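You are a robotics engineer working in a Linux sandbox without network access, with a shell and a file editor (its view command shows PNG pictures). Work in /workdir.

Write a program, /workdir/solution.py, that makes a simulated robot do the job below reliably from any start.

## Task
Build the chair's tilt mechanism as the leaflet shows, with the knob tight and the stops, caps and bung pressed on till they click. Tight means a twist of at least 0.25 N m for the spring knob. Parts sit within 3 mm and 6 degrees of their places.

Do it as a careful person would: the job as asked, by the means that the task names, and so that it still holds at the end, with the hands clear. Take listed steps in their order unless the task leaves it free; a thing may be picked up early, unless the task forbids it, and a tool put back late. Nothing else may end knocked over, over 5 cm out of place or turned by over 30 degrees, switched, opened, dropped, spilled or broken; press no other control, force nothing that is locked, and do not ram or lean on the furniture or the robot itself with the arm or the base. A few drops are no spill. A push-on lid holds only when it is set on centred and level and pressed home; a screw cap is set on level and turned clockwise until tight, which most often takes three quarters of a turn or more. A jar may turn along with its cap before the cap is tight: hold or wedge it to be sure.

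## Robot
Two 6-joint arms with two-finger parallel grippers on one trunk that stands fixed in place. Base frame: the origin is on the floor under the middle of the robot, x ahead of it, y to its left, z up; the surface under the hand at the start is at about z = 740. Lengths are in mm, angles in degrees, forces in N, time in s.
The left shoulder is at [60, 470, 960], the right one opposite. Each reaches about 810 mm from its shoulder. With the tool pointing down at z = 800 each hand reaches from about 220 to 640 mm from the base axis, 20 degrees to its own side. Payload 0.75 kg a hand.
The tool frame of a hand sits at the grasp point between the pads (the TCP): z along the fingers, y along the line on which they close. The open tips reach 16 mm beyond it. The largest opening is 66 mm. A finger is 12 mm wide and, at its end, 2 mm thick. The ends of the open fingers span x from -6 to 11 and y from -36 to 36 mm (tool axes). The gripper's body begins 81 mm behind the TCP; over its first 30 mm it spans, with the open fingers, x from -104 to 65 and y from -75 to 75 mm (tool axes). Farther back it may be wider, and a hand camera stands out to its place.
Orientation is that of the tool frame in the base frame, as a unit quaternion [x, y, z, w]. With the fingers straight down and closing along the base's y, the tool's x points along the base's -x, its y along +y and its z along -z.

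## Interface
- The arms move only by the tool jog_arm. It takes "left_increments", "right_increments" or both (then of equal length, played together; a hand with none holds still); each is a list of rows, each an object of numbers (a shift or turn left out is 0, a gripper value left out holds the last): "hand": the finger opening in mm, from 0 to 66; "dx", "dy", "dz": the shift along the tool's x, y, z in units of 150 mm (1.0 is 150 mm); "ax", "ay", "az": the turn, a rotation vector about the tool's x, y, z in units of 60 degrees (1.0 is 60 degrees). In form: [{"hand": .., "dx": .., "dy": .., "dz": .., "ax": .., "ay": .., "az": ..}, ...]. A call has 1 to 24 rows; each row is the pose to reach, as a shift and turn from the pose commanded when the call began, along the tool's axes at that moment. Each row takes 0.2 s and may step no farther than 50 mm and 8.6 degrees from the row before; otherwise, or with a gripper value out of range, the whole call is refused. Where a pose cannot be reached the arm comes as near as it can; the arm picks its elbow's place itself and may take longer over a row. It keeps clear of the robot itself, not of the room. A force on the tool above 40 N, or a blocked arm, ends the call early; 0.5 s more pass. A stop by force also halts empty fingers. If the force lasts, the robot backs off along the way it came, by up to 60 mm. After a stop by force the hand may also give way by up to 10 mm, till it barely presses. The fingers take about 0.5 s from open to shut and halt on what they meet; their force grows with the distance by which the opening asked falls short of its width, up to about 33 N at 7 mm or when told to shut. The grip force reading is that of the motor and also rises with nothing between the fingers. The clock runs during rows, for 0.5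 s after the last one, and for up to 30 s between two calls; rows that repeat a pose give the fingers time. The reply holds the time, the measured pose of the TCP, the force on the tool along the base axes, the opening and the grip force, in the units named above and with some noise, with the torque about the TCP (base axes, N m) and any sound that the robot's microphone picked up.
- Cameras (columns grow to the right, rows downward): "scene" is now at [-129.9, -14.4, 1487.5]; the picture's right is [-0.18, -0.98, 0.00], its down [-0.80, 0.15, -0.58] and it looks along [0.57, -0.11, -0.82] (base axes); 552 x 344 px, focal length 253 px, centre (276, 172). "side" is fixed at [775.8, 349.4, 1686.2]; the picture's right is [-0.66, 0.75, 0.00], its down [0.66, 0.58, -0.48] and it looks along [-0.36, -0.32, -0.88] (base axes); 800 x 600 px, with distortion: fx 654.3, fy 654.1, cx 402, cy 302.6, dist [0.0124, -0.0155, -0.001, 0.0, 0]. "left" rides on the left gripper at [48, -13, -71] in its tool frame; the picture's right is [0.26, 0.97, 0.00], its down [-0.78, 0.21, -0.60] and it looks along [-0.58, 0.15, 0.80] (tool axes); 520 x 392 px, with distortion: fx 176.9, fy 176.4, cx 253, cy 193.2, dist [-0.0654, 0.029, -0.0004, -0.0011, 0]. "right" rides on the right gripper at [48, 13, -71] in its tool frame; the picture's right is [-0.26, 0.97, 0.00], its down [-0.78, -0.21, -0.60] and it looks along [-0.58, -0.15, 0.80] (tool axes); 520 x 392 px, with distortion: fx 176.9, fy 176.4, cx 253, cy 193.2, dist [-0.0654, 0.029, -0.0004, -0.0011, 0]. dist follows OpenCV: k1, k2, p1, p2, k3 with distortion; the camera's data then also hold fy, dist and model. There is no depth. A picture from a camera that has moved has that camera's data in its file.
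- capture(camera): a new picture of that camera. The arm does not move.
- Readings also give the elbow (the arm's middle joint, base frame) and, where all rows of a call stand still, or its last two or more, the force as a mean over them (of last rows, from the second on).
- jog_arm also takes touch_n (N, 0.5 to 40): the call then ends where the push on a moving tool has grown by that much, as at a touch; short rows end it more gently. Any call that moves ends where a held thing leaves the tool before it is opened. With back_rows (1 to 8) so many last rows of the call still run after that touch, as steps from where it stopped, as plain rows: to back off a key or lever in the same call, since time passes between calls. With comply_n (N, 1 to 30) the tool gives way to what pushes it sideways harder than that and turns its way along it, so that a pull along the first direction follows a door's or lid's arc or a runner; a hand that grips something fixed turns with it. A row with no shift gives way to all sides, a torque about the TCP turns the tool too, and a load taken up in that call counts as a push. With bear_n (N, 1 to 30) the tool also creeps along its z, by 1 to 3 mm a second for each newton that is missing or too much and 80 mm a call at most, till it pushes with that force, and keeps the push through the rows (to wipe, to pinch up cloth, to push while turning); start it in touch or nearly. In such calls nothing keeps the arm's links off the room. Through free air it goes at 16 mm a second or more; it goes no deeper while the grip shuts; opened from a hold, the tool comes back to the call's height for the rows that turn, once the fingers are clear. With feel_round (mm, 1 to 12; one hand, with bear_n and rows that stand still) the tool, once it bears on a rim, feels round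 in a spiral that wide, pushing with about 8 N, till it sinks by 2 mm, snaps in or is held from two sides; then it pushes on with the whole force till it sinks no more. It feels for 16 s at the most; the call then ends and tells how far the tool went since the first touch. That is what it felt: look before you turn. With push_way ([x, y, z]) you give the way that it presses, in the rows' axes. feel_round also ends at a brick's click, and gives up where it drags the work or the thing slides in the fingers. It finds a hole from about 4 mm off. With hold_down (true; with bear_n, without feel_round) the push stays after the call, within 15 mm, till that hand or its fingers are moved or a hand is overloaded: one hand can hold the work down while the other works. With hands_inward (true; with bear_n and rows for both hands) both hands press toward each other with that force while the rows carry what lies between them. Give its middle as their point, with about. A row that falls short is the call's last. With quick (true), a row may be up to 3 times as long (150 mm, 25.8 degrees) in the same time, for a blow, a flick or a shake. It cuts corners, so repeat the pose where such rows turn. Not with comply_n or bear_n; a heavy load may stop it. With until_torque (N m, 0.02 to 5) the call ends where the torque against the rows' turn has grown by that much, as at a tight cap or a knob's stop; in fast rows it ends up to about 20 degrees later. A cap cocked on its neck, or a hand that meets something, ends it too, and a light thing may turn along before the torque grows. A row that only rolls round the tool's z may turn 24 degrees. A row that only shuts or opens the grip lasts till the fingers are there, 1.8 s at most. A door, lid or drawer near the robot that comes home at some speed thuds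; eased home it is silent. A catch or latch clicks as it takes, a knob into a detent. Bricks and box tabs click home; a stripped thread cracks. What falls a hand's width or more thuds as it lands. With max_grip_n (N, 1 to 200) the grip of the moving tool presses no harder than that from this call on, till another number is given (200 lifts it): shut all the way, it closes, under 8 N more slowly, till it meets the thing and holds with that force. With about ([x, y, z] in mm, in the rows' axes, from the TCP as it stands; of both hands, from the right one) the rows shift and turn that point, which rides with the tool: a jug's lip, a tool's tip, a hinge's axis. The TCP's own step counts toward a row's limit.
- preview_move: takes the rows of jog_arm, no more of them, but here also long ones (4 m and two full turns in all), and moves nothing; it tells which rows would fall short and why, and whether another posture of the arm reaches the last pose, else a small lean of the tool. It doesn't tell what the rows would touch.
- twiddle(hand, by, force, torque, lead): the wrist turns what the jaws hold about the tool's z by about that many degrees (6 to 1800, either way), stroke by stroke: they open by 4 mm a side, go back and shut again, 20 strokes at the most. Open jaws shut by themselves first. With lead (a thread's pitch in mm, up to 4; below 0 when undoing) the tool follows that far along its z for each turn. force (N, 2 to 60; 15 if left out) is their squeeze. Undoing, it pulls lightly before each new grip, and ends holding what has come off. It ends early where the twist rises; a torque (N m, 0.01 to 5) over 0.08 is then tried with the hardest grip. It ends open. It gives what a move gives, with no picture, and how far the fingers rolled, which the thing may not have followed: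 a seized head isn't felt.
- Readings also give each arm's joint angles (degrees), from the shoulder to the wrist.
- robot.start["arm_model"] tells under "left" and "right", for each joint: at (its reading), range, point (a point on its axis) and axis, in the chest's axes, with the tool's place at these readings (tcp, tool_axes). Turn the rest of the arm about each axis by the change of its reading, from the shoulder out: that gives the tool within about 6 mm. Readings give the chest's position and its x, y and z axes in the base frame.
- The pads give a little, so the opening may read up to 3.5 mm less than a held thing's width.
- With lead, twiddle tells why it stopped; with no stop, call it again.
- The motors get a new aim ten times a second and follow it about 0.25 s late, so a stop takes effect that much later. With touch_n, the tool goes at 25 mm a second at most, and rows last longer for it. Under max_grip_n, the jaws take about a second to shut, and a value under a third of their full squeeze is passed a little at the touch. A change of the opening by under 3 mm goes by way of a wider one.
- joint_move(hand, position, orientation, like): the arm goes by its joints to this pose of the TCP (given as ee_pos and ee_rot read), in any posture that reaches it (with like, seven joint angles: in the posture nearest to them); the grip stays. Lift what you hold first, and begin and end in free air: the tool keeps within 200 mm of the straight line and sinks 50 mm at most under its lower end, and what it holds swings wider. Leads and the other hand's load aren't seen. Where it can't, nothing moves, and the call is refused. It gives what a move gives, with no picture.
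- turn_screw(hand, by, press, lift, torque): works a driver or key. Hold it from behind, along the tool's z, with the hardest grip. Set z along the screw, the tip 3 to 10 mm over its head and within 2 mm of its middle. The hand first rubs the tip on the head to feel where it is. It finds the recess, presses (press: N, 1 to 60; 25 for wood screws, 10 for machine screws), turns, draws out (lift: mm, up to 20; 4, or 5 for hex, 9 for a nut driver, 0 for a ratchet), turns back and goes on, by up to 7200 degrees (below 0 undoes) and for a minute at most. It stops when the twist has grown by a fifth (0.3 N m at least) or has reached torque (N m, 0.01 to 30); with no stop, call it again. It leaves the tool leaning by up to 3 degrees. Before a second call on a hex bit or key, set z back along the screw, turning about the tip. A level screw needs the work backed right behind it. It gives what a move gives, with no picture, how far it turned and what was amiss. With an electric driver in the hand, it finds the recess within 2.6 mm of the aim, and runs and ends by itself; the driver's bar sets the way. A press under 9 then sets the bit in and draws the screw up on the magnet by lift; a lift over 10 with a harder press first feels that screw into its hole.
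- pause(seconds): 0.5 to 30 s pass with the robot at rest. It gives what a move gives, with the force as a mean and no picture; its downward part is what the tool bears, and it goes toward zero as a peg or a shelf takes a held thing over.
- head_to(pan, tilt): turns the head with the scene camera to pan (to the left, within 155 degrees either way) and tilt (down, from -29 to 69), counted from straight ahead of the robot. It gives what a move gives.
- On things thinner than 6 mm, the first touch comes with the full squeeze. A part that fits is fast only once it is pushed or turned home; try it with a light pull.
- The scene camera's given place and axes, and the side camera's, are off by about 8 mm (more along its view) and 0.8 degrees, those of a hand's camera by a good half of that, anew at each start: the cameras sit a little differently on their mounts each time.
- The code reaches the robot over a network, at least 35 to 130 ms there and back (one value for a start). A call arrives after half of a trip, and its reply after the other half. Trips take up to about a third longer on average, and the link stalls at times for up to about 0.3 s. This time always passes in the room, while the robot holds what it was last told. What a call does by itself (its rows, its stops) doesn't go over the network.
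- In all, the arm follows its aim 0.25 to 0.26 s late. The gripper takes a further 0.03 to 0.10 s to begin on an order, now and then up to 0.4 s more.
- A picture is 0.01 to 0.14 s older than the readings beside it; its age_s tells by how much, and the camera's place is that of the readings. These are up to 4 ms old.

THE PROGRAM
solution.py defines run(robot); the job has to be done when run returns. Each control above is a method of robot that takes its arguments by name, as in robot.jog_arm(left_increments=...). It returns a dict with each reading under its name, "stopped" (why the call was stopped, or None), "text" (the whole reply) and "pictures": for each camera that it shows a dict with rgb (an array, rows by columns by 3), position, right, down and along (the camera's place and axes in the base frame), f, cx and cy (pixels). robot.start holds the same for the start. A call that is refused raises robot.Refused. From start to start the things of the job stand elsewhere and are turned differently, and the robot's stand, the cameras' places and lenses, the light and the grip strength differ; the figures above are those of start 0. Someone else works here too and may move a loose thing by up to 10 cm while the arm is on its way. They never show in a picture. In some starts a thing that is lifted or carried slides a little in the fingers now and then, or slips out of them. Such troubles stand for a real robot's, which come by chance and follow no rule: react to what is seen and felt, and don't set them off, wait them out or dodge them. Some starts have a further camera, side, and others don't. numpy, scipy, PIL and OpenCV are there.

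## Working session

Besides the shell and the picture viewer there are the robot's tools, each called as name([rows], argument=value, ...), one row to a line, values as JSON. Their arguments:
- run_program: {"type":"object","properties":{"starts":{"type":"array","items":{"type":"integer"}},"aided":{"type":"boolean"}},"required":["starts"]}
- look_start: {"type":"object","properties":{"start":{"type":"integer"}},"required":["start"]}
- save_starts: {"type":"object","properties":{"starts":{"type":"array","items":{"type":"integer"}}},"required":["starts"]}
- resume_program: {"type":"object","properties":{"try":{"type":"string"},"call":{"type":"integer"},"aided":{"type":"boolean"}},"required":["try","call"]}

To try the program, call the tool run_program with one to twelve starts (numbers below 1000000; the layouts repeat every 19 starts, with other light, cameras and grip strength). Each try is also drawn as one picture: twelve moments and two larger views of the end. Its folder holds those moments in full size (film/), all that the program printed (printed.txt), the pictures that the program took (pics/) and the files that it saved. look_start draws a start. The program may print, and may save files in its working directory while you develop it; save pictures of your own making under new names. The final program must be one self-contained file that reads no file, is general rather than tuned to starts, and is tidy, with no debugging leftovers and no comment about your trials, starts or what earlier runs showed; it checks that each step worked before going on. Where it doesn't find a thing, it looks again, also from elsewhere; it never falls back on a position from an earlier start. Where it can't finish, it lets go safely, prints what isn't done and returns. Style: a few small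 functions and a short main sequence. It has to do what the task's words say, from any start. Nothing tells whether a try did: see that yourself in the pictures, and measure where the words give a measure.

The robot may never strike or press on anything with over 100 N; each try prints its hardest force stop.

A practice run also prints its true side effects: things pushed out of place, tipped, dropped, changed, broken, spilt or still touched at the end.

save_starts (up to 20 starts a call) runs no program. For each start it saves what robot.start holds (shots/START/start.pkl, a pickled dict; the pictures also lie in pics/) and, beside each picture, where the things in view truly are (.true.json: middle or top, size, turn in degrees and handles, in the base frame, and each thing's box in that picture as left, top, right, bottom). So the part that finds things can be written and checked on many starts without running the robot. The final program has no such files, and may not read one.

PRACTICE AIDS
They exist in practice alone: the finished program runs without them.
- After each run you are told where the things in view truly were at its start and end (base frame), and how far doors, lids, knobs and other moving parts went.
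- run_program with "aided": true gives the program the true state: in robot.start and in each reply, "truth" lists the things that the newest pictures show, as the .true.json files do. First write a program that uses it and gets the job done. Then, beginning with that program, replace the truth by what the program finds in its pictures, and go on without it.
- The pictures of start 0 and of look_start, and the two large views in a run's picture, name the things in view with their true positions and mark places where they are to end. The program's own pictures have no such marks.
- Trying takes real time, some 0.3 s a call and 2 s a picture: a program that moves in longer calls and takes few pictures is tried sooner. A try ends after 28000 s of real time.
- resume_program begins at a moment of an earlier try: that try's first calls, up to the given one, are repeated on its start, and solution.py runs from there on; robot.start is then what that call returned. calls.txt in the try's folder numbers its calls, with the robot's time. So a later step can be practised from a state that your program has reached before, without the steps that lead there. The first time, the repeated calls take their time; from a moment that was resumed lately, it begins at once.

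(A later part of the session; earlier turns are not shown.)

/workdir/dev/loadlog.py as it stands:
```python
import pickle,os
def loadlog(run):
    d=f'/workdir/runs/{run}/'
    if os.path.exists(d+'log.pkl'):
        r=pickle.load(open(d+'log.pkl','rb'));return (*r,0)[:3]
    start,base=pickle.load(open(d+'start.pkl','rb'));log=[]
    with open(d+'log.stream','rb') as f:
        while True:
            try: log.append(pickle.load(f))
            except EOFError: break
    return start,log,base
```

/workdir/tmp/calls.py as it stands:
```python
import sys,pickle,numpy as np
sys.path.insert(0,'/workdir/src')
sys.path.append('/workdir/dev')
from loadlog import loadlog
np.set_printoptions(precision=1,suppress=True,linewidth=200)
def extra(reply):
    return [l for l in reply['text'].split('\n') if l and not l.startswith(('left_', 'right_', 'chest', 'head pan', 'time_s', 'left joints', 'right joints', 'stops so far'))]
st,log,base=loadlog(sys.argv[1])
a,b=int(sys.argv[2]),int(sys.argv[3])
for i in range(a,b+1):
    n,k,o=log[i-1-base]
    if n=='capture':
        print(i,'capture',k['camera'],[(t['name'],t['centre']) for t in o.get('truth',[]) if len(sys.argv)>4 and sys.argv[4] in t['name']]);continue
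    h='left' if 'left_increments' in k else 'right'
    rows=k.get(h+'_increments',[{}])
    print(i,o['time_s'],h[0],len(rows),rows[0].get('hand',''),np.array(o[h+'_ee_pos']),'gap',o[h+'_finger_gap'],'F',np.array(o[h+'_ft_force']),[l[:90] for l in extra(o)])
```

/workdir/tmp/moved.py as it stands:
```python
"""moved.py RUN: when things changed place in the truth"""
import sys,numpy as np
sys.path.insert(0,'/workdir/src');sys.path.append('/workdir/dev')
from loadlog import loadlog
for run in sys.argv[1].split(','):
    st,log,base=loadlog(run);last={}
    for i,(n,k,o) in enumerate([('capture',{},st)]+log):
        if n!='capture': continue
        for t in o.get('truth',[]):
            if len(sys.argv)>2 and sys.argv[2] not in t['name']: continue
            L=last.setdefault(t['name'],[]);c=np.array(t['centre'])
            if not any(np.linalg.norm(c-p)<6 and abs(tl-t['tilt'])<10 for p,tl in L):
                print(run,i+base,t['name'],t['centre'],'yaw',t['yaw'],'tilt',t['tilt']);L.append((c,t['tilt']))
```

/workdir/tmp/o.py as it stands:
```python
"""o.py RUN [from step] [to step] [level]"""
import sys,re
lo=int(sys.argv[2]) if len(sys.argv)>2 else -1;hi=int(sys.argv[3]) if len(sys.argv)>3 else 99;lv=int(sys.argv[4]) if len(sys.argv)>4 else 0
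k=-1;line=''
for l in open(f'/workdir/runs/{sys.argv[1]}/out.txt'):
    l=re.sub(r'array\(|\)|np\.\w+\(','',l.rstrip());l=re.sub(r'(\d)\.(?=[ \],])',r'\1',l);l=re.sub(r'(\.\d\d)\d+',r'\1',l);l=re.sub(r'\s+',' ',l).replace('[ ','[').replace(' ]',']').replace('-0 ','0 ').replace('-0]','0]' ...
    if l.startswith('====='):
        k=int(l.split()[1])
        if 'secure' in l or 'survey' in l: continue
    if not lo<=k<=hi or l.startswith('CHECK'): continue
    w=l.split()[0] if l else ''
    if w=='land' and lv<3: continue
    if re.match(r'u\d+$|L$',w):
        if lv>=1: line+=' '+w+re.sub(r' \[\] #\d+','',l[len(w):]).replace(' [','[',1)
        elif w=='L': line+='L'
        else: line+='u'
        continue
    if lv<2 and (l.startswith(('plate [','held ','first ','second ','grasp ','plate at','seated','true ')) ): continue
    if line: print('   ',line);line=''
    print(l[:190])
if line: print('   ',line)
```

```bash
cd /workdir; for s in 87 85 82 83 88 86 92; do echo $s $(python tmp/o.py 045_start$s 13 13 1 | grep -vE "^(inspect|plans|laying|=====|stroke|detect)" | cut -c1-330 | tr '\n' ' ' | cut -c1-900); grep -c stroke runs/045_start$s/out.txt; done;  python tmp/moved.py 045_start87 knob | head -8
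```

```text
87 take knob right 0.4 [569.3 -238.7 758.9] [0 0 30 142.8 109.6 0] inhand [-0.1 1.7 3.5] 1 1 L[0 -0.2 20.5] inhand [0.2 1.3 3.5] 1 1 L[0.6 0.5 18.5] u0[0.8 0.3 16.3] u0[0.4 1.1 14.5] u0[0.4 1.2 12.6] u0[0.4 1.3 12.6] u2[0.5 1.4 12.5] u4[0.4 1.3 12.5] rolled [-0.6 0.8 11.1] [] #807 pulled [-0.6 0.7 11.3] [] #808 inhand [0.4 1.8 3.2] 0 2 L[1.1 0.4 18.8] u0[1 0.3 16.1] u0[0.6 1.4 13.2] u0[0.6 1.5 13.2] u2[0.7 1.5 13.1] u4[0.7 1.5 13.1] rolled [-0.5 1.1 12] [] #822 pulled [-0.5 0.8 12.3] [] #823 inhand [-0.8 1.2 3.3] 1 1 L[-1.2 1.9 19.6] u0[-0.7 1.4 16.4] u0[-0.3 2 13.9] u0[-0.3 2.1 13.9] u2[-0.3 2 13.9] u4[-0.2 2.1 13.8] rolled [-1.5 1.5 12.1] [] #836 pulled [-1.6 1.3 12.3] [] #837 inhand [-0.4 2.1 4.3] 0 2 L[-1 -1.2 19.2] u0[-0.8 -1.8 18.2] u2[-0.7 -1.7 18.2] u4[-0.8 -1.5 18.1] rolled [-1.1 0.3 13.1] [] #848 pulled [-1.3 0.4 13.3] [] #849 TROUBLE the knob does not get
61
85 take knob right 0.3 [593 -353.8 772.3] [0 0 30 155.9 90 0] inhand [-0.8 -0.3 2.2] 1 2 L[0.4 0.3 20.3] inhand [-0.5 -0.1 2.3] 1 1 L[0.1 -0.3 16.7] u0[0.1 0 15.6] u2[0.7 0 14.6] u2[0.2 0.1 11.9] u0[0.2 0.2 11.9] u2[0.2 0.1 11.9] u4[0.2 0.1 11.9] rolled [0.5 0.4 10.4] [] #942 pulled [0.7 -0.5 10.2] [] #943 TRUE knob [0.2 0 -3.1] yaw -110.0 tilt 0 plate [399.0, -112.0] -91.0
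8
82 take knob right 0.4 [410.6 -462.8 758.4] [0 0 30 127.3 -127.3 0] TROUBLE the right arm was stopped: stopped in row 6 (right hand: the held thing left the tool; the commanded pose is now the measured one #850 recover knob 0.0 [412.7 -464.9 780.1] take knob right 0.5 [414.7 -466.9 759.1] [0 0 30 142.8 -109.6 0] inhand [0.5 0.6 2.3] 3 2 L[0.5 0.5 19] inhand [-0.1 0.6 2.5] 2 1 L[0.7 -0.8 19.1] u0[2 -0.9 16.8] u0[1.6 -1 15.4] u2[0.3 -0.8 12.3] u0[0.3 -0.8 12.4] u2[0.3 -0.9 12.3] u4[0.2 -0.9 12.3] rolled [0.5 -0.9 11] [] #889 pulled [0.5 -0.7 11] [] #890 TRUE knob [-0.2 0.1 -3.7] yaw 158.0 tilt 0 plate [358.0, -64.0] -94.0
8
83 take knob right 0.6 [481.7 -459.7 757.6] [0 0 30 127.3 -127.3 0] inhand [-0.4 0.8 2.3] 1 3 L[0.1 -0.1 19.3] inhand [-0.9 0.3 2] 2 0 L[0.4 -0.8 19.8] u0[-0.1 -0.6 16.8] u0[0.4 -1.1 14.3] u0[0.3 -1.1 12.3] u0[0.3 -1.2 12.2] u2[0.3 -1.1 12.2] u4[0.4 -1.1 12.2] rolled [0.6 -1.1 11.2] [] #1098 pulled [0.4 -0.8 11.5] [] #1099 inhand [0 2.2 3.4] 0 1 L[1.8 0 17.8] u0[2 -0.2 17] u2[1.9 -0.2 16.9] u4[1.9 -0.2 16.9] rolled [1.1 -0.8 11.5] [] #1111 pulled [0.6 -0.5 11.8] [] #1112 TRUE knob [0.5 -0.6 -4.2] yaw -54.0 tilt 0 plate [344.0, -60.0] -97.0
8
88 take knob right 1.4 [585.1 -365.2 757.2] [0 0 30 127.3 -127.3 0] inhand [0.4 0.4 3] 1 1 L[0.8 1.1 19.6] inhand [0.1 1.3 3.5] 0 1 L[-2.8 -0.2 16.9] u0[-2.7 -0.2 16.8] u2[-2.7 -0.3 16.8] u4[-2.7 -0.3 16.8] rolled [1.3 -1.3 12.2] [] #833 pulled [1.5 -1.4 12.3] [] #834 TRUE knob [-0.4 0 -4.5] yaw -152.0 tilt 0 plate [374.0, -76.0] -88.0
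8
86 take knob right 0.6 [378.5 -460.6 757.4] [0 0 30 127.3 -127.3 0] inhand [0.5 -0.2 1.5] 3 2 L[-0.8 -0.4 20.2] inhand [-0.4 1 1.8] 2 1 L[-0.5 -0.6 18.6] u0[-0.8 0.8 16] u0[0 0.2 14.8] u2[0 -0.3 11.7] u0[0.1 -0.3 11.6] u2[0 -0.3 11.7] u4[0 -0.3 11.6] rolled [-0.4 0 9.8] [] #886 pulled [-0.5 0.2 9.7] [] #887 TRUE knob [-0.6 0 -2.5] yaw 76.0 tilt 0 plate [340.0, -59.0] -92.0
8
92 take knob right 0.8 [607.1 -455.5 769.2] [3.5 0 29.1 173.8 0.7 -46.6] take knob right 0.3 [531.5 -355.5 771.3] [0 0 30 166.3 68.9 0] inhand [0.1 0.3 2.6] 2 2 L[0.3 -0.9 19.8] inhand [0.5 0.2 2.3] 3 1 L[0.1 0.3 18.1] u0[0 -0.6 16.2] u0[0.7 0.3 14.2] u0[0.8 0.3 12.3] u0[0.8 0.3 12.3] u2[0.8 0.3 12.3] u4[0.9 0.4 12.4] rolled [0.6 0.3 10.4] [] #886 pulled [0.1 0.4 9.9] [] #887 TRUE knob [-0.4 0 -2.8] yaw 58.0 tilt 0 plate [373.0, -81.0] -93.0
8
045_start87 0 spring knob [574.0, -238.0, 756.0] yaw 67.0 tilt 0
045_start87 794 spring knob [452.0, -112.0, 863.0] yaw -3.0 tilt 1
045_start87 798 spring knob [451.0, -110.0, 851.0] yaw -3.0 tilt 1
045_start87 827 spring knob [451.0, -116.0, 849.0] yaw -1.0 tilt 1
045_start87 853 spring knob [448.0, -121.0, 844.0] yaw 68.0 tilt 0
045_start87 892 spring knob [448.0, -121.0, 838.0] yaw 34.0 tilt 0
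045_start87 1039 spring knob [445.0, -127.0, 835.0] yaw 170.0 tilt 0
045_start87 1119 spring knob [440.0, -132.0, 835.0] yaw 169.0 tilt 0
```

```bash
cd /workdir; python tmp/calls.py 045_start87 805 812 knob | cut -c1-150; python tmp/calls.py 045_start87 821 827 knob| cut -c1-150; python tmp/calls.py 045_start87 836 841 knob | cut -c1-150; python tmp/calls.py 045_start83 1097 1103 knob | cut -c1-150
```

```text
805 1219.5 r 4  [ 453.8 -108.6  859. ] gap 46.8 F [ 5.2  4.7 11.1] []
806 1220.9 r 4  [ 453.7 -108.6  859. ] gap 46.8 F [-1.  -0.3  8.7] []
807 1224.5 r 15  [ 452.6 -106.9  857.6] gap 46.8 F [-3.2 -3.5  6.2] []
808 1225.9 r 4  [ 452.5 -106.9  857.8] gap 46.8 F [ 1.7  0.6 -9.8] []
809 1227.1 r 3  [ 452.5 -106.9  857.7] gap 46.8 F [-2.2 -2.1 -2.4] []
810 1228.5 r 4  [ 451.4 -109.1  858.1] gap 46.8 F [ -0.2  -0.7 -14.4] []
811 1232.1 r 15  [ 451.9 -111.3  862.2] gap 46.5 F [ 1.3 -0.2 -3.4] []
812 capture right [('spring knob', [452.0, -113.0, 846.0])]
821 1245.8 r 4  [ 451.4 -112.2  860.7] gap 46.5 F [-4.1 -4.6  7.6] []
822 1249.5 r 15  [ 450.8 -111.4  859.6] gap 46.5 F [-1.5 -1.5  5.5] []
823 1250.9 r 4  [ 450.6 -111.4  859.9] gap 46.5 F [ -1.8  -0.6 -12.8] []
824 1252.1 r 3  [ 450.7 -111.5  859.7] gap 46.5 F [-1.7 -1.2 -2.5] []
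825 1253.5 r 4  [ 449.9 -113.2  859.9] gap 46.5 F [  3.9   2.8 -12.4] []
826 1257.1 r 15  [ 450.4 -114.5  865.9] gap 46.5 F [ 0.9  1.1 -4.8] []
827 capture right [('spring knob', [451.0, -116.0, 849.0])]
836 1272.9 r 15  [ 449.6 -114.5  860.2] gap 46.5 F [3.8 2.3 9.4] []
837 1274.3 r 4  [ 449.4 -114.5  860.4] gap 46.5 F [ -4.5  -4.6 -11.5] []
838 1275.5 r 3  [ 449.5 -114.5  860.3] gap 46.5 F [5.2 3.  0.7] []
839 1276.9 r 4  [ 447.7 -117.9  860.8] gap 46.5 F [ -5.4  -5.1 -15.7] []
840 1280.4 r 15  [ 448.3 -118.4  864.8] gap 46.5 F [ 0.9 -1.4 -5.4] []
841 capture right [('spring knob', [448.0, -120.0, 846.0])]
1097 1633.3 r 4  [390.4 -49.  860.5] gap 48.0 F [-1.3  1.4 10.6] []
1098 1636.9 r 15  [390.3 -49.1 859.5] gap 48.0 F [1.3 1.3 9.1] []
1099 1638.3 r 4  [390.1 -49.3 859.8] gap 48.0 F [ -4.7  -5.5 -13.6] []
1100 1639.4 r 3  [390.2 -49.2 859.7] gap 48.0 F [ 0.6  0.9 -1.7] []
1101 1640.8 r 4  [388.3 -53.6 859.9] gap 48.0 F [ -4.3  -5.7 -15.2] []
1102 1644.4 r 15  [388.4 -53.1 863.9] gap 48.0 F [-1.5 -2.2 -4.6] []
1103 capture right [('spring knob', [390.0, -62.0, 846.0])]
```

```bash
cd /workdir; sed -n 26,38p runs/045_start85/out.txt | cut -c1-170;  python tmp/calls.py 045_start85 93 104 stop | cut -c1-150; sed -n 48,57p runs/045_start85/out.txt | cut -c1-170; python tmp/calls.py 045_start85 138 144 stop | cut -c1-150; echo; sed -n 82,90p runs/045_start88/out.txt | cut -c1-170; python tmp/calls.py 045_start88 153 160 stop | cut -c1-150; sed -n 137,145p runs/045_start92/out.txt | cut -c1-170;python tmp/calls.py 045_start92 245 250 stop | cut -c1-150
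```

```text
   first [-0.3  0.6 -0. ] [-0.3  0.6 -0.   0.   0.1  0. ] [100 103] [0.8]
   second [ 0.3 -0.7 -1.4  0.5  0.1  0. ] [169 204] [0.8]
   true [4.6 3.2 2.8] tilt 0 1
   grasp [ 0.3 -0.7 -0.1  0.1 -0.2 -0.2] 47.2
inspect stop right (0, -20, 75) [ 347.4 -110.2  749.6] 0.77 (array([ 344.1, -110.3,  740.7,    0.4,   -0. ,   -0. ]), 0.45224374302722437)
   true [3.1 2.7 0.7] tilt 0 0
   laying 0 right [ 455. -445.  752.] 4.2
take stop right 4.2 [ 344.1 -110.3  746.7] [ -0.   -3.3  19.5 127.3 127.3   0. ]
   first [-0.1 -0.5 -0.1] [-0.1  1.  -0.1 -0.3 -0.1 -0. ] [90 90] [0.8]
   second [-0.  -0.  -0.1 -0.2 -0.1 -0. ] [ 90 180] [0.4]
   true [-47.1 -48.9   0.5] tilt 1 0
   grasp [-0.7 -0.1  1.3  0.2 -0.1  0.3] 0.0
TROUBLE the stop was not gripped well #104
93 176.1 r 3 29.0 [ 346.5 -127.   789.1] gap 29.0 F [ 5.8  6.5 -4.5] []
94 capture right [('tilt stop', [711.0, 256.0, 746.0]), ('tilt stop', [462.0, 215.0, 758.0]), ('tilt stop', [391.0, -62.0, 746.0])]
95 177.2 r 2  [ 346.  -128.   767.9] gap 29.0 F [-1.1 -2.4  1.4] []
96 178.1 r 2  [ 347.  -126.2  768. ] gap 29.0 F [-5.1 -5.7  2.4] []
97 179.3 r 3  [ 346.1 -124.6  760.8] gap 29.0 F [-3.6 -5.3  2.4] []
98 180.2 r 2  [ 345.5 -124.1  759.1] gap 29.0 F [-6.5 -6.   1.5] []
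99 181.4 r 2  [ 346.1 -125.5  758.4] gap 29.0 F [-1.5 -0.2  1.6] []
100 182.3 r 1 0.0 [ 346.  -126.1  757.5] gap 0.0 F [1.2 1.4 2.2] []
101 183.3 r 2  [ 345.9 -126.3  757.4] gap 0.0 F [0.6 1.5 1.4] []
102 184.4 r 3  [ 345.  -126.8  757.3] gap 0.0 F [-1.7 -1.7 -0.2] []
103 185.4 r 1 29.0 [ 344.9 -126.5  757.4] gap 29.0 F [-1.7 -1.4 -0.1] []
104 187.3 r 7  [ 344.8 -126.8  800.8] gap 29.0 F [-1.4 -0.3 -4.5] []
   first [-0.3 -0.3 -0.2] [-0.3 -0.3 -0.2 -0.  -0.1 -0. ] [88 90] [0.8]
   second [ 0.3  0.1 -0.6 -0.  -0.3 -0. ] [178 180] [0.8]
   true [ 2.2  3.1 -1.5] tilt 0 1
   grasp [-2.4 -0.1 -2.5 -0.2 -0.5  0.4] 16.8
drag left [0.0, 46.0, 60.0, 60.0, -20.0] [-138.4  -94.6    0. ] 16.9
   plate [-1.   0.7 -0.3 -0.   0.3 -0.1] 354 362
   BLOCKED [ 2.2 -2.2  8.2 -0.7 -0.4  0.2] #141
   plate [-0.   0.3 -0.6  0.  -0.3  1.7] 67 374
   plate [ 7.6  1.8 -0.1  0.1  0.  11.7] 82 368
   plate [21.2  6.4 -0.2 -0.1  0.1 30.2] 380 384
138 249.4 l 8 50.0 [486.9   2.8 885.5] gap 50.0 F [-0.5 -0.4  2.6] []
139 capture left [('tilt stop', [711.0, 256.0, 746.0]), ('tilt stop', [462.0, 215.0, 758.0]), ('tilt stop', [446.0, -447.0, 758.0])]
140 250.5 l 2 36.0 [487.7   2.2 857.8] gap 36.0 F [ 1.6 -1.7  2.8] []
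141 251.5 l 2 36.0 [483.5   2.1 852. ] gap 36.0 F [ 6.1 -6.4 -3. ] []
142 252.6 l 3  [483.9   0.9 852.8] gap 36.0 F [ 1.2 -1.8 -1.6] []
143 254.2 l 5  [486.8  -2.7 819.7] gap 36.0 F [ 0.6 -1.   2.9] []
144 255.1 l 2  [485.1  -1.8 814.6] gap 36.0 F [ 9.2 -9.8 -2.5] []

plate at [371.5 -73.2] -3
inspect stop right (0, -20, 75) [ 544.7 -110.5  746.6] 0.8 (array([ 544.3, -110.4,  739.8,   -0.2,   -0.9,   -0. ]), 0.4273681752857261)
   true [-3.8 -0.3 -0.2] tilt 0 1
plans stop [('right', 7.8), None]
take stop right 7.8 [ 544.2 -110.3  745.8] [  -6.    -1.6   18.3 -175.   -23.   -23. ]
   first [-0.7 -0.9 -0.2] [-0.7  0.6 -0.2 -0.   0.1 -0. ] [76 76] [0.8]
   BLOCKED [ 2.8 -2.3  3.9  0.  -0.1 -0.3] #157
   second [ 0.4  0.5  0.9 -0.3  0.  -0.1] [154 154] [0.8]
   true [-4.  -0.8  0.5] tilt 0 1
153 257.7 r 20 66.0 [507.4 -82.4 910.5] gap 66.0 F [-4.2 -4.2  0.1] []
154 261.3 r 15 66.0 [515.1 -84.4 816.9] gap 66.0 F [0.7 0.5 2.6] []
155 capture right [('tilt stop', [302.0, -59.0, 750.0]), ('tilt stop', [306.0, 308.0, 758.0]), ('tilt stop', [548.0, -110.0, 746.0])]
156 262.5 r 3 29.0 [ 535.3 -118.1  786.2] gap 29.0 F [1.7 0.9 2.3] []
157 263.5 r 2 29.0 [ 529.4 -112.   783.9] gap 29.0 F [ 8.6  7.3 -3.3] []
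158 264.6 r 3  [ 528.9 -111.6  784. ] gap 29.0 F [-2.1 -1.1 -1.8] []
159 capture right [('tilt stop', [302.0, -59.0, 750.0]), ('tilt stop', [306.0, 308.0, 758.0]), ('tilt stop', [548.0, -110.0, 746.0])]
160 265.7 r 2  [ 540.1 -112.4  771.5] gap 29.0 F [-8.9 -7.7  2.4] []
   true [ 9.9  5.6 -0.4] tilt 0 2
plans stop [('right', 16.1), None]
take stop right 16.1 [579.9 -16.4 745.6] [  -4.6   -8.1   15.5 -135.9  -78.5  -42.9]
   first [-0.2  0.4  0.1] [-0.2 -1.1  0.1 -0.   0.2  0.1] [88 90] [0.7]
   second [-0.1 -0.6  0.9 -0.1  0.1  0.1] [168 172] [0.7]
   true [9.5 5.4 0.6] tilt 0 2
   BLOCKED [-2.8 -1.5 -3.9 -0.1  0.4 -0. ] #248
   grasp [0.4 0.4 0.1 0.  0.1 0.1] 16.8
   plate [-0.9  0.4  0.3  0.1 -0.4  0.2] 255 286
245 capture right [('tilt stop', [301.0, -58.0, 750.0]), ('tilt stop', [570.0, -22.0, 746.0]), ('tilt stop', [299.0, -96.0, 750.0])]
246 387.1 r 2  [560.1 -32.8 756.2] gap 28.4 F [-9.4 -6.8  2.7] []
247 388.1 r 2  [557.1 -35.6 751.9] gap 28.4 F [ 9.4  7.2 -4.4] []
248 389.0 r 2  [560.9 -33.  757.5] gap 28.4 F [ 4.7  3.9 -2.6] []
249 390.2 r 3  [560.6 -32.2 757.9] gap 28.4 F [ 6.1  4.4 -1.7] []
250 391.5 r 4  [561.4 -29.8 746.1] gap 28.4 F [-9.7 -7.9  3.1] []
```

```bash
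cd /workdir; wc -l src/*.py; cat src/arm.py
```

```text
    22 src/aid.py
   308 src/arm.py
    58 src/dbg.py
   147 src/edge.py
   222 src/find.py
   221 src/geo.py
   356 src/hands.py
   512 src/job.py
   158 src/parts.py
    97 src/plan.py
   131 src/survey.py
    42 src/y1.py
    43 src/y2.py
  2317 total
from parts import *
def say(*a): #dbg
    with open("out.txt", "a") as f: print(*a, file=f) #dbg
import re
from scipy.optimize import least_squares

JOINTS = [0, 1, 3, 4, 5, 6]
PLAY = np.array([0.26, 0.68, 0.42, 0.1, 0.1, 0.2])
SAFE = 910.0
SAG = np.array([0, 0.55, 0, 0, 0, 0])
STIFFNESS = np.array([78, 190, 212, 44, 66, 25.0])


class Trouble(Exception):
    """Something did not go as planned."""


def gap_between(A, B):
    """Shift and turn from A to B along the base axes."""
    return np.r_[B[:3, 3] - A[:3, 3], Rotation.from_matrix(B[:3, :3] @ A[:3, :3].T).as_rotvec(degrees=True)]


def between(A, B, share):
    d = gap_between(A, B) * share
    return pose(A[:3, 3] + d[:3], to_pose(d)[:3, :3] @ A[:3, :3])


class Chain:
    """An arm's kinematics; joint angles are in degrees."""

    def __init__(self, start, hand):
        model, chest = start["arm_model"][hand], np.array(start["chest position"])
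        self.at, self.range = np.array(model["at"])[JOINTS], np.array(model["range"])[JOINTS]
        self.points, self.axes = np.array(model["point"])[JOINTS] + chest, unit(np.array(model["axis"])[JOINTS])
        self.tool = pose(model["tcp"] + chest, Rotation.from_matrix(np.transpose(model["tool_axes"])).as_matrix())

    def place(self, q):
        """The tool's pose, and how it changes with each joint."""
        turns = Rotation.from_rotvec(self.axes * (q - self.at)[:, None], degrees=True).as_matrix()
        R, p, axes, points = np.eye(3), np.zeros(3), np.zeros((6, 3)), np.zeros((6, 3))
        for k, (step, axis, point) in enumerate(zip(turns, self.axes, self.points)):
            axes[k], points[k] = R @ axis, R @ point + p
            R, p = R @ step, p + R @ (point - step @ point)
        T = pose(p, R) @ self.tool
        return T, np.vstack([np.radians(np.cross(axes, T[:3, 3] - points)).T, axes.T])

    def solve(self, T, q):
        """The joint angles near q that give the pose T, or None."""
        q = np.array(q, float)
        for _ in range(30):
            now, J = self.place(q)
            miss = gap_between(now, T)
            if np.abs(miss).max() < 0.005:
                inside = np.all((q > self.range[:, 0] + 3) & (q < self.range[:, 1] - 3))
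                return q if inside else None
            step = np.linalg.solve(J.T @ J + 1e-4 * np.eye(6), J.T @ miss)
            q += step * min(1, 25 / np.abs(step).max())
        return None

    def posture(self, T):
        """Joint angles for the pose T with the elbow up and the wrist bent down, or None."""
        upper, fore, hand = (np.linalg.norm(b - a) for a, b in ((self.points[1], self.points[2]),
                             (self.points[2], self.points[4]), (self.points[4], self.tool[:3, 3])))
        wrist = T[:3, 3] - hand * T[:3, 2] - self.points[1]
        far = np.linalg.norm(wrist)
        if not 150 < far < upper + fore - 5:
            return None
        slope = np.degrees(np.arccos(wrist[2] / far))
        lift = np.degrees(np.arccos((upper ** 2 + far ** 2 - fore ** 2) / (2 * upper * far)))
        drop = np.degrees(np.arccos((fore ** 2 + far ** 2 - upper ** 2) / (2 * fore * far)))
        shoulder = slope - lift - np.degrees(np.arccos(unit(self.points[2] - self.points[1])[2])) + self.at[1]
        q = np.array([np.degrees(np.arctan2(wrist[1], wrist[0])) * self.axes[0, 2], shoulder, slope + drop - shoulder, 0, 0, 0])
        straight, J = self.place(q)
        F = frame(J[3:, 3], np.cross(J[3:, 4], J[3:, 3]))
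        q[3:] = Rotation.from_matrix(F.T @ T[:3, :3] @ straight[:3, :3].T @ F).as_euler("ZYZ", degrees=True)
        q[5] *= np.sign(J[3:, 3] @ J[3:, 5])
        return self.solve(T, q) if q[4] > 12 and abs(q[3]) < 135 else None


def tool_axes(heading, pitch):
    """Fingers that close level, the camera's side toward the heading, and the tips swung that way by pitch."""
    return turn(Z, heading) @ turn(Y, -pitch) @ np.diag([1.0, -1, -1])


class Arm:
    """One arm with its hand camera. Poses are true ones, as far as the readings' errors are known."""

    def __init__(self, robot, hand, sounds):
        self.robot, self.hand, self.side, self.sounds = robot, hand, 1 if hand == "left" else -1, sounds
        self.chain = Chain(robot.start, hand)
        self.read(robot.start)
        self.mount = inv(self.chain.place(self.q)[0]) @ View(robot.start["pictures"][hand]).place
        self.aim, self.error, self.white, self.busy, self.wall = self.q + SAG, np.zeros(9), np.ones(3), None, 640

    def read(self, reply):
        self.reply, self.gap = reply, reply[self.hand + "_finger_gap"]
        q = np.array(reply[self.hand + "_joint angles"])[JOINTS]
        told = pose(reply[self.hand + "_ee_pos"], Rotation.from_quat(reply[self.hand + "_ee_rot"]).as_matrix())
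        now, J = self.chain.place(q)
        self.q = q + np.linalg.solve(J.T @ J + 0.3 * np.eye(6), J.T @ gap_between(now, told))

    def true(self, q=None, error=None):
        q, error = self.q if q is None else q, self.error if error is None else error
        return pose(error[6:]) @ self.chain.place(q + error[:6])[0]

    def solve(self, T, near):
        q = self.chain.solve(pose(-self.error[6:]) @ T, near + self.error[:6])
        return None if q is None else q - self.error[:6]

    def reach(self, T):
        q = self.solve(T, self.q)
        if q is None:
            raise Trouble("a pose is out of reach")
        return q

    def leeway(self, T):
        """How far the hand and the wrist stay from a wall beside the table, and from the robot's own front."""
        return min(self.wall - (apply(T, HAND_BOUNDS)[:, 1] * self.side).max(), max(T[0, 3] - 240, T[2, 3] - 865))

    def posture(self, T):
        q = self.chain.posture(pose(-self.error[6:]) @ T) if self.leeway(T) > 0 else None
        return None if q is None else q - self.error[:6]

    def listen(self, reply):
        """Notes the sounds of parts that click on or come off."""
        self.sounds += re.findall(r"\b(snap|pop)\b", reply["text"])
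        return reply

    def jog(self, aims, grip=None, **options):
        """Commands these joint angles, one row each; tells whether they ran through without a stop on torque."""
        back = inv(self.chain.place(self.aim)[0])
        rows = [to_vector(back @ self.chain.place(q)[0]) / (150, 150, 150, 60, 60, 60) for q in aims]
        rows = [dict(zip(("dx", "dy", "dz", "ax", "ay", "az"), map(float, row))) for row in rows]
        if grip is not None:
            rows[0]["hand"] = float(grip)
        self.read(self.listen(self.robot.jog_arm(**{self.hand + "_increments": rows}, **options)))
        short = "out of reach" in self.reply["text"] and np.abs(self.q + SAG - aims[-1]).max() > 2
        stopped = self.reply["stopped"] or (short and "out of reach")
        self.aim = self.q + SAG if stopped else np.array(aims[-1])
        if stopped and not (options and "torque" in stopped):
            raise Trouble("the %s arm was stopped: %s" % (self.hand, stopped))
        return not stopped

    def follow(self, path, grip=None, trust=0.7):
        """Runs along joint angles, leading each joint by its friction, and learns from where it ends."""
        aims, last, lead = [], self.q, self.aim - self.q - SAG
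        for q in path:
            moves = np.clip((np.abs(q - last) - 0.02) / 0.06, 0, 1)
            lead = moves * np.sign(q - last) * PLAY + (1 - moves) * np.clip(lead, -PLAY, PLAY)
            aims.append(q + SAG + lead)
            last = q
        aims = self.subdivide([self.aim] + aims)
        for k in range(0, len(aims), 20):
            rows = aims[k:k + 20]
            self.jog(rows + rows[-1:] * (k + 20 >= len(aims)), grip)
        self.aim = self.aim + trust * (self.q - path[-1])

    def subdivide(self, aims):
        out = []
        for a, b in zip(aims, aims[1:]):
            d = gap_between(self.chain.place(a)[0], self.chain.place(b)[0])
            n = int(max(np.linalg.norm(d[:3]) / 44, np.linalg.norm(d[3:]) / 7.6, np.abs(b - a).max() / 12)) + 1
            out += [a + (b - a) * (k + 1) / n for k in range(n)]
        return out

    def line(self, T, step):
        """Joint angles along the straight way to T, as far as the arm can go, and whether that is all the way."""
        path, A = [self.q], self.true()
        d = gap_between(A, T)
        n = int(max(np.linalg.norm(d[:3]) / step, np.linalg.norm(d[3:]) / 6)) + 1
        for k in range(n):
            q = self.solve(between(A, T, (k + 1) / n), path[-1])
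            if q is None or np.abs(q - path[-1]).max() > 45:
                break
            path.append(q)
        return path, len(path) > n

    def move(self, T, grip=None, within=None, step=30.0, trust=0.7):
        """Goes straight to T, and corrects until it is within so many mm; tells whether the way was free."""
        miss = np.inf
        for _ in range(5):
            path, whole = self.line(T, step)
            if not whole:
                raise Trouble("a pose is out of reach")
            self.follow(path[1:], grip, trust)
            miss, before = np.linalg.norm(gap_between(self.true(), T) * (1, 1, 1, 0.5, 0.5, 0.5)), miss
            if within is None or miss < within:
                break
            if miss > max(5, 0.8 * before):
                say('   BLOCKED', gap_between(self.true(), T), '#%d' % self.robot.n)
                self.relax()
                return False
        return True

    def retreat(self, shift):
        """Goes off by this shift, and upward where the arm cannot."""
        T = pose(shift) @ self.true()
        path = self.line(T, 10)[0]
        self.follow(path + self.climb(path[-1], T[2, 3])[1:])

    def land(self, T, way, at=(0, 0, 0), first=()):
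        """Comes up to T along the way, each joint from one side, till this point of the tool lands well."""
        q = self.reach(T)
        back = self.reach(pose(-4 * way) @ T) - q
        back = np.sign(back) * np.maximum(np.abs(back), 0.3)
        for _ in range(4):
            self.follow([*first, q + back, q + back, q + back / 2, q])
            miss, first = apply(self.true(), at) - apply(T, at), ()
            say('  land', miss)
            if np.linalg.norm(miss - way * (miss @ way) / 2) < 1:
                break

    def roll(self, by, step, **options):
        """Turns the last joint alone."""
        shares = np.linspace(0, by, int(abs(by) / step) + 2)[1:]
        return self.jog([self.aim + (0, 0, 0, 0, 0, share) for share in shares], **options)

    def travel(self, T, grip=None, height=SAFE):
        """Goes up, over by its joints, and down to T."""
        end = self.posture(T)
        if end is None:
            raise Trouble("a pose is out of reach")
        rise, sink = self.climb(self.q, height), self.climb(end, height)
        over = np.linspace(rise[-1], sink[-1], int(np.abs(rise[-1] - sink[-1]).max() / 6) + 2)[1:]
        for q in over[:-1]:
            while self.true(q)[2, 3] < height - 15:
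                q[1] -= 1
        self.follow(rise[1:] + list(over) + sink[-2::-1], grip)

    def climb(self, q, height):
        """Joint angles from q up to a height: straight as far as the arm reaches, then by the shoulder."""
        path = [q]
        while self.true(path[-1])[2, 3] < height - 1:
            T = self.true(path[-1])
            q = self.solve(pose(Z * min(30, height - T[2, 3])) @ T, path[-1])
            smooth = q is not None and np.abs(q - path[-1]).max() < 20
            path.append(q if smooth else path[-1] - (0, 2.5, 0, 0, 0, 0))
        return path

    def push(self, force, q, at=(0, 0, 10), way=None, steps=3):
        """Leans the soft joints beyond the angles q so far that a point of the tool pushes with this force.

        Each joint is also led by its friction, for a move along the way.
        """
        T, J = self.chain.place(q)
        levers = np.degrees(J[:3]) + np.cross(J[3:].T, T[:3, :3] @ at).T
        lean = np.degrees(levers.T @ force / 1000 / STIFFNESS)
        rates = np.linalg.solve(J.T @ J + 1e-3 * np.eye(6), J[:3].T @ unit(force if way is None else way))
        aim = q + SAG + lean + PLAY * np.clip(rates / 0.015, -1, 1)
        self.jog(self.subdivide(list(np.linspace(self.aim, aim, steps + 1))) + [aim])

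    def relax(self):
        self.push(np.zeros(3), self.q, steps=2)

    def grip(self, opening):
        self.jog([self.aim], opening)

    def look(self):
        """A picture, with the joint angles and the opening that go with it."""
        view = View(self.listen(self.robot.capture(camera=self.hand))["pictures"][self.hand])
        view.q, view.gap = self.q, self.gap
        return self.situate(view)

    def situate(self, view):
        look_of.cache_clear()
        view.place, view.white, view.maps = self.true(view.q) @ self.mount, self.white, {}
        view.veils = [(FINGERS[s], inv(self.mount) @ pose(Y * s * view.gap / 2)) for s in (-1, 1)] + [RAIL]
        return view

    def outward(self, spot):
        return heading_of(spot - self.chain.points[1])

    def distance(self, spots):
        """How far the spots are from the shoulder, seen from above."""
        return np.linalg.norm(spots[..., :2] - self.chain.points[1, :2], axis=-1)

    def viewpoint(self, spot, heading, pitch, distance):
        """The tool pose from which the camera has the spot ahead of the fingers."""
        R = tool_axes(heading, pitch)
        return pose(spot - R @ (self.mount[:3, 3] + Z * distance), R)

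    def park(self, grip=None):
        T = pose((360, 400 * self.side, 960), tool_axes(-120 * self.side, 0))
        if grip is not None or np.linalg.norm(gap_between(T, self.true())) > 30:
            self.travel(T, grip)

    def fit_mount(self, views):
        """Finds how the camera sits on the hand from the outlines of the fingers."""
        fingers = {s: finger_model(s, "finger") for s in (-1, 1)}
        shifts, score = grid(*[np.arange(-13.5, 14, 1.5)] * 3), 0
        for view in views[:3]:
            for s in (-1, 1):
                T = inv(self.mount) @ pose(Y * s * view.gap / 2)
                moves = np.tile(T, (len(shifts), 1, 1))
                moves[:, :3, 3] -= shifts @ T[:3, :3].T
                score = score + scan(view, (fingers[s], T), [], moves, 2.5)
        first, nominal = shifts[np.argmax(score)], self.mount

        def mount(x):
            return pose(x[:3]) @ nominal @ to_pose(np.r_[0, 0, 0, x[3:]])

        def finger(view, s):
            return lambda x: inv(mount(x)) @ pose(Y * s * view.gap / 2)

        scenes = [(v, fingers[s], finger(v, s), lambda x, v=v, s=s: [(FINGERS[-s], finger(v, -s)(x))])
                  for v in views for s in (-1, 1)]
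        x = fit(scenes, (8, 8, 8, 0.3, 0.3, 0.3), (5, 3, 2, 2), np.r_[first, 0, 0, 0], 1.5)[0]
        self.mount = mount(x)
```

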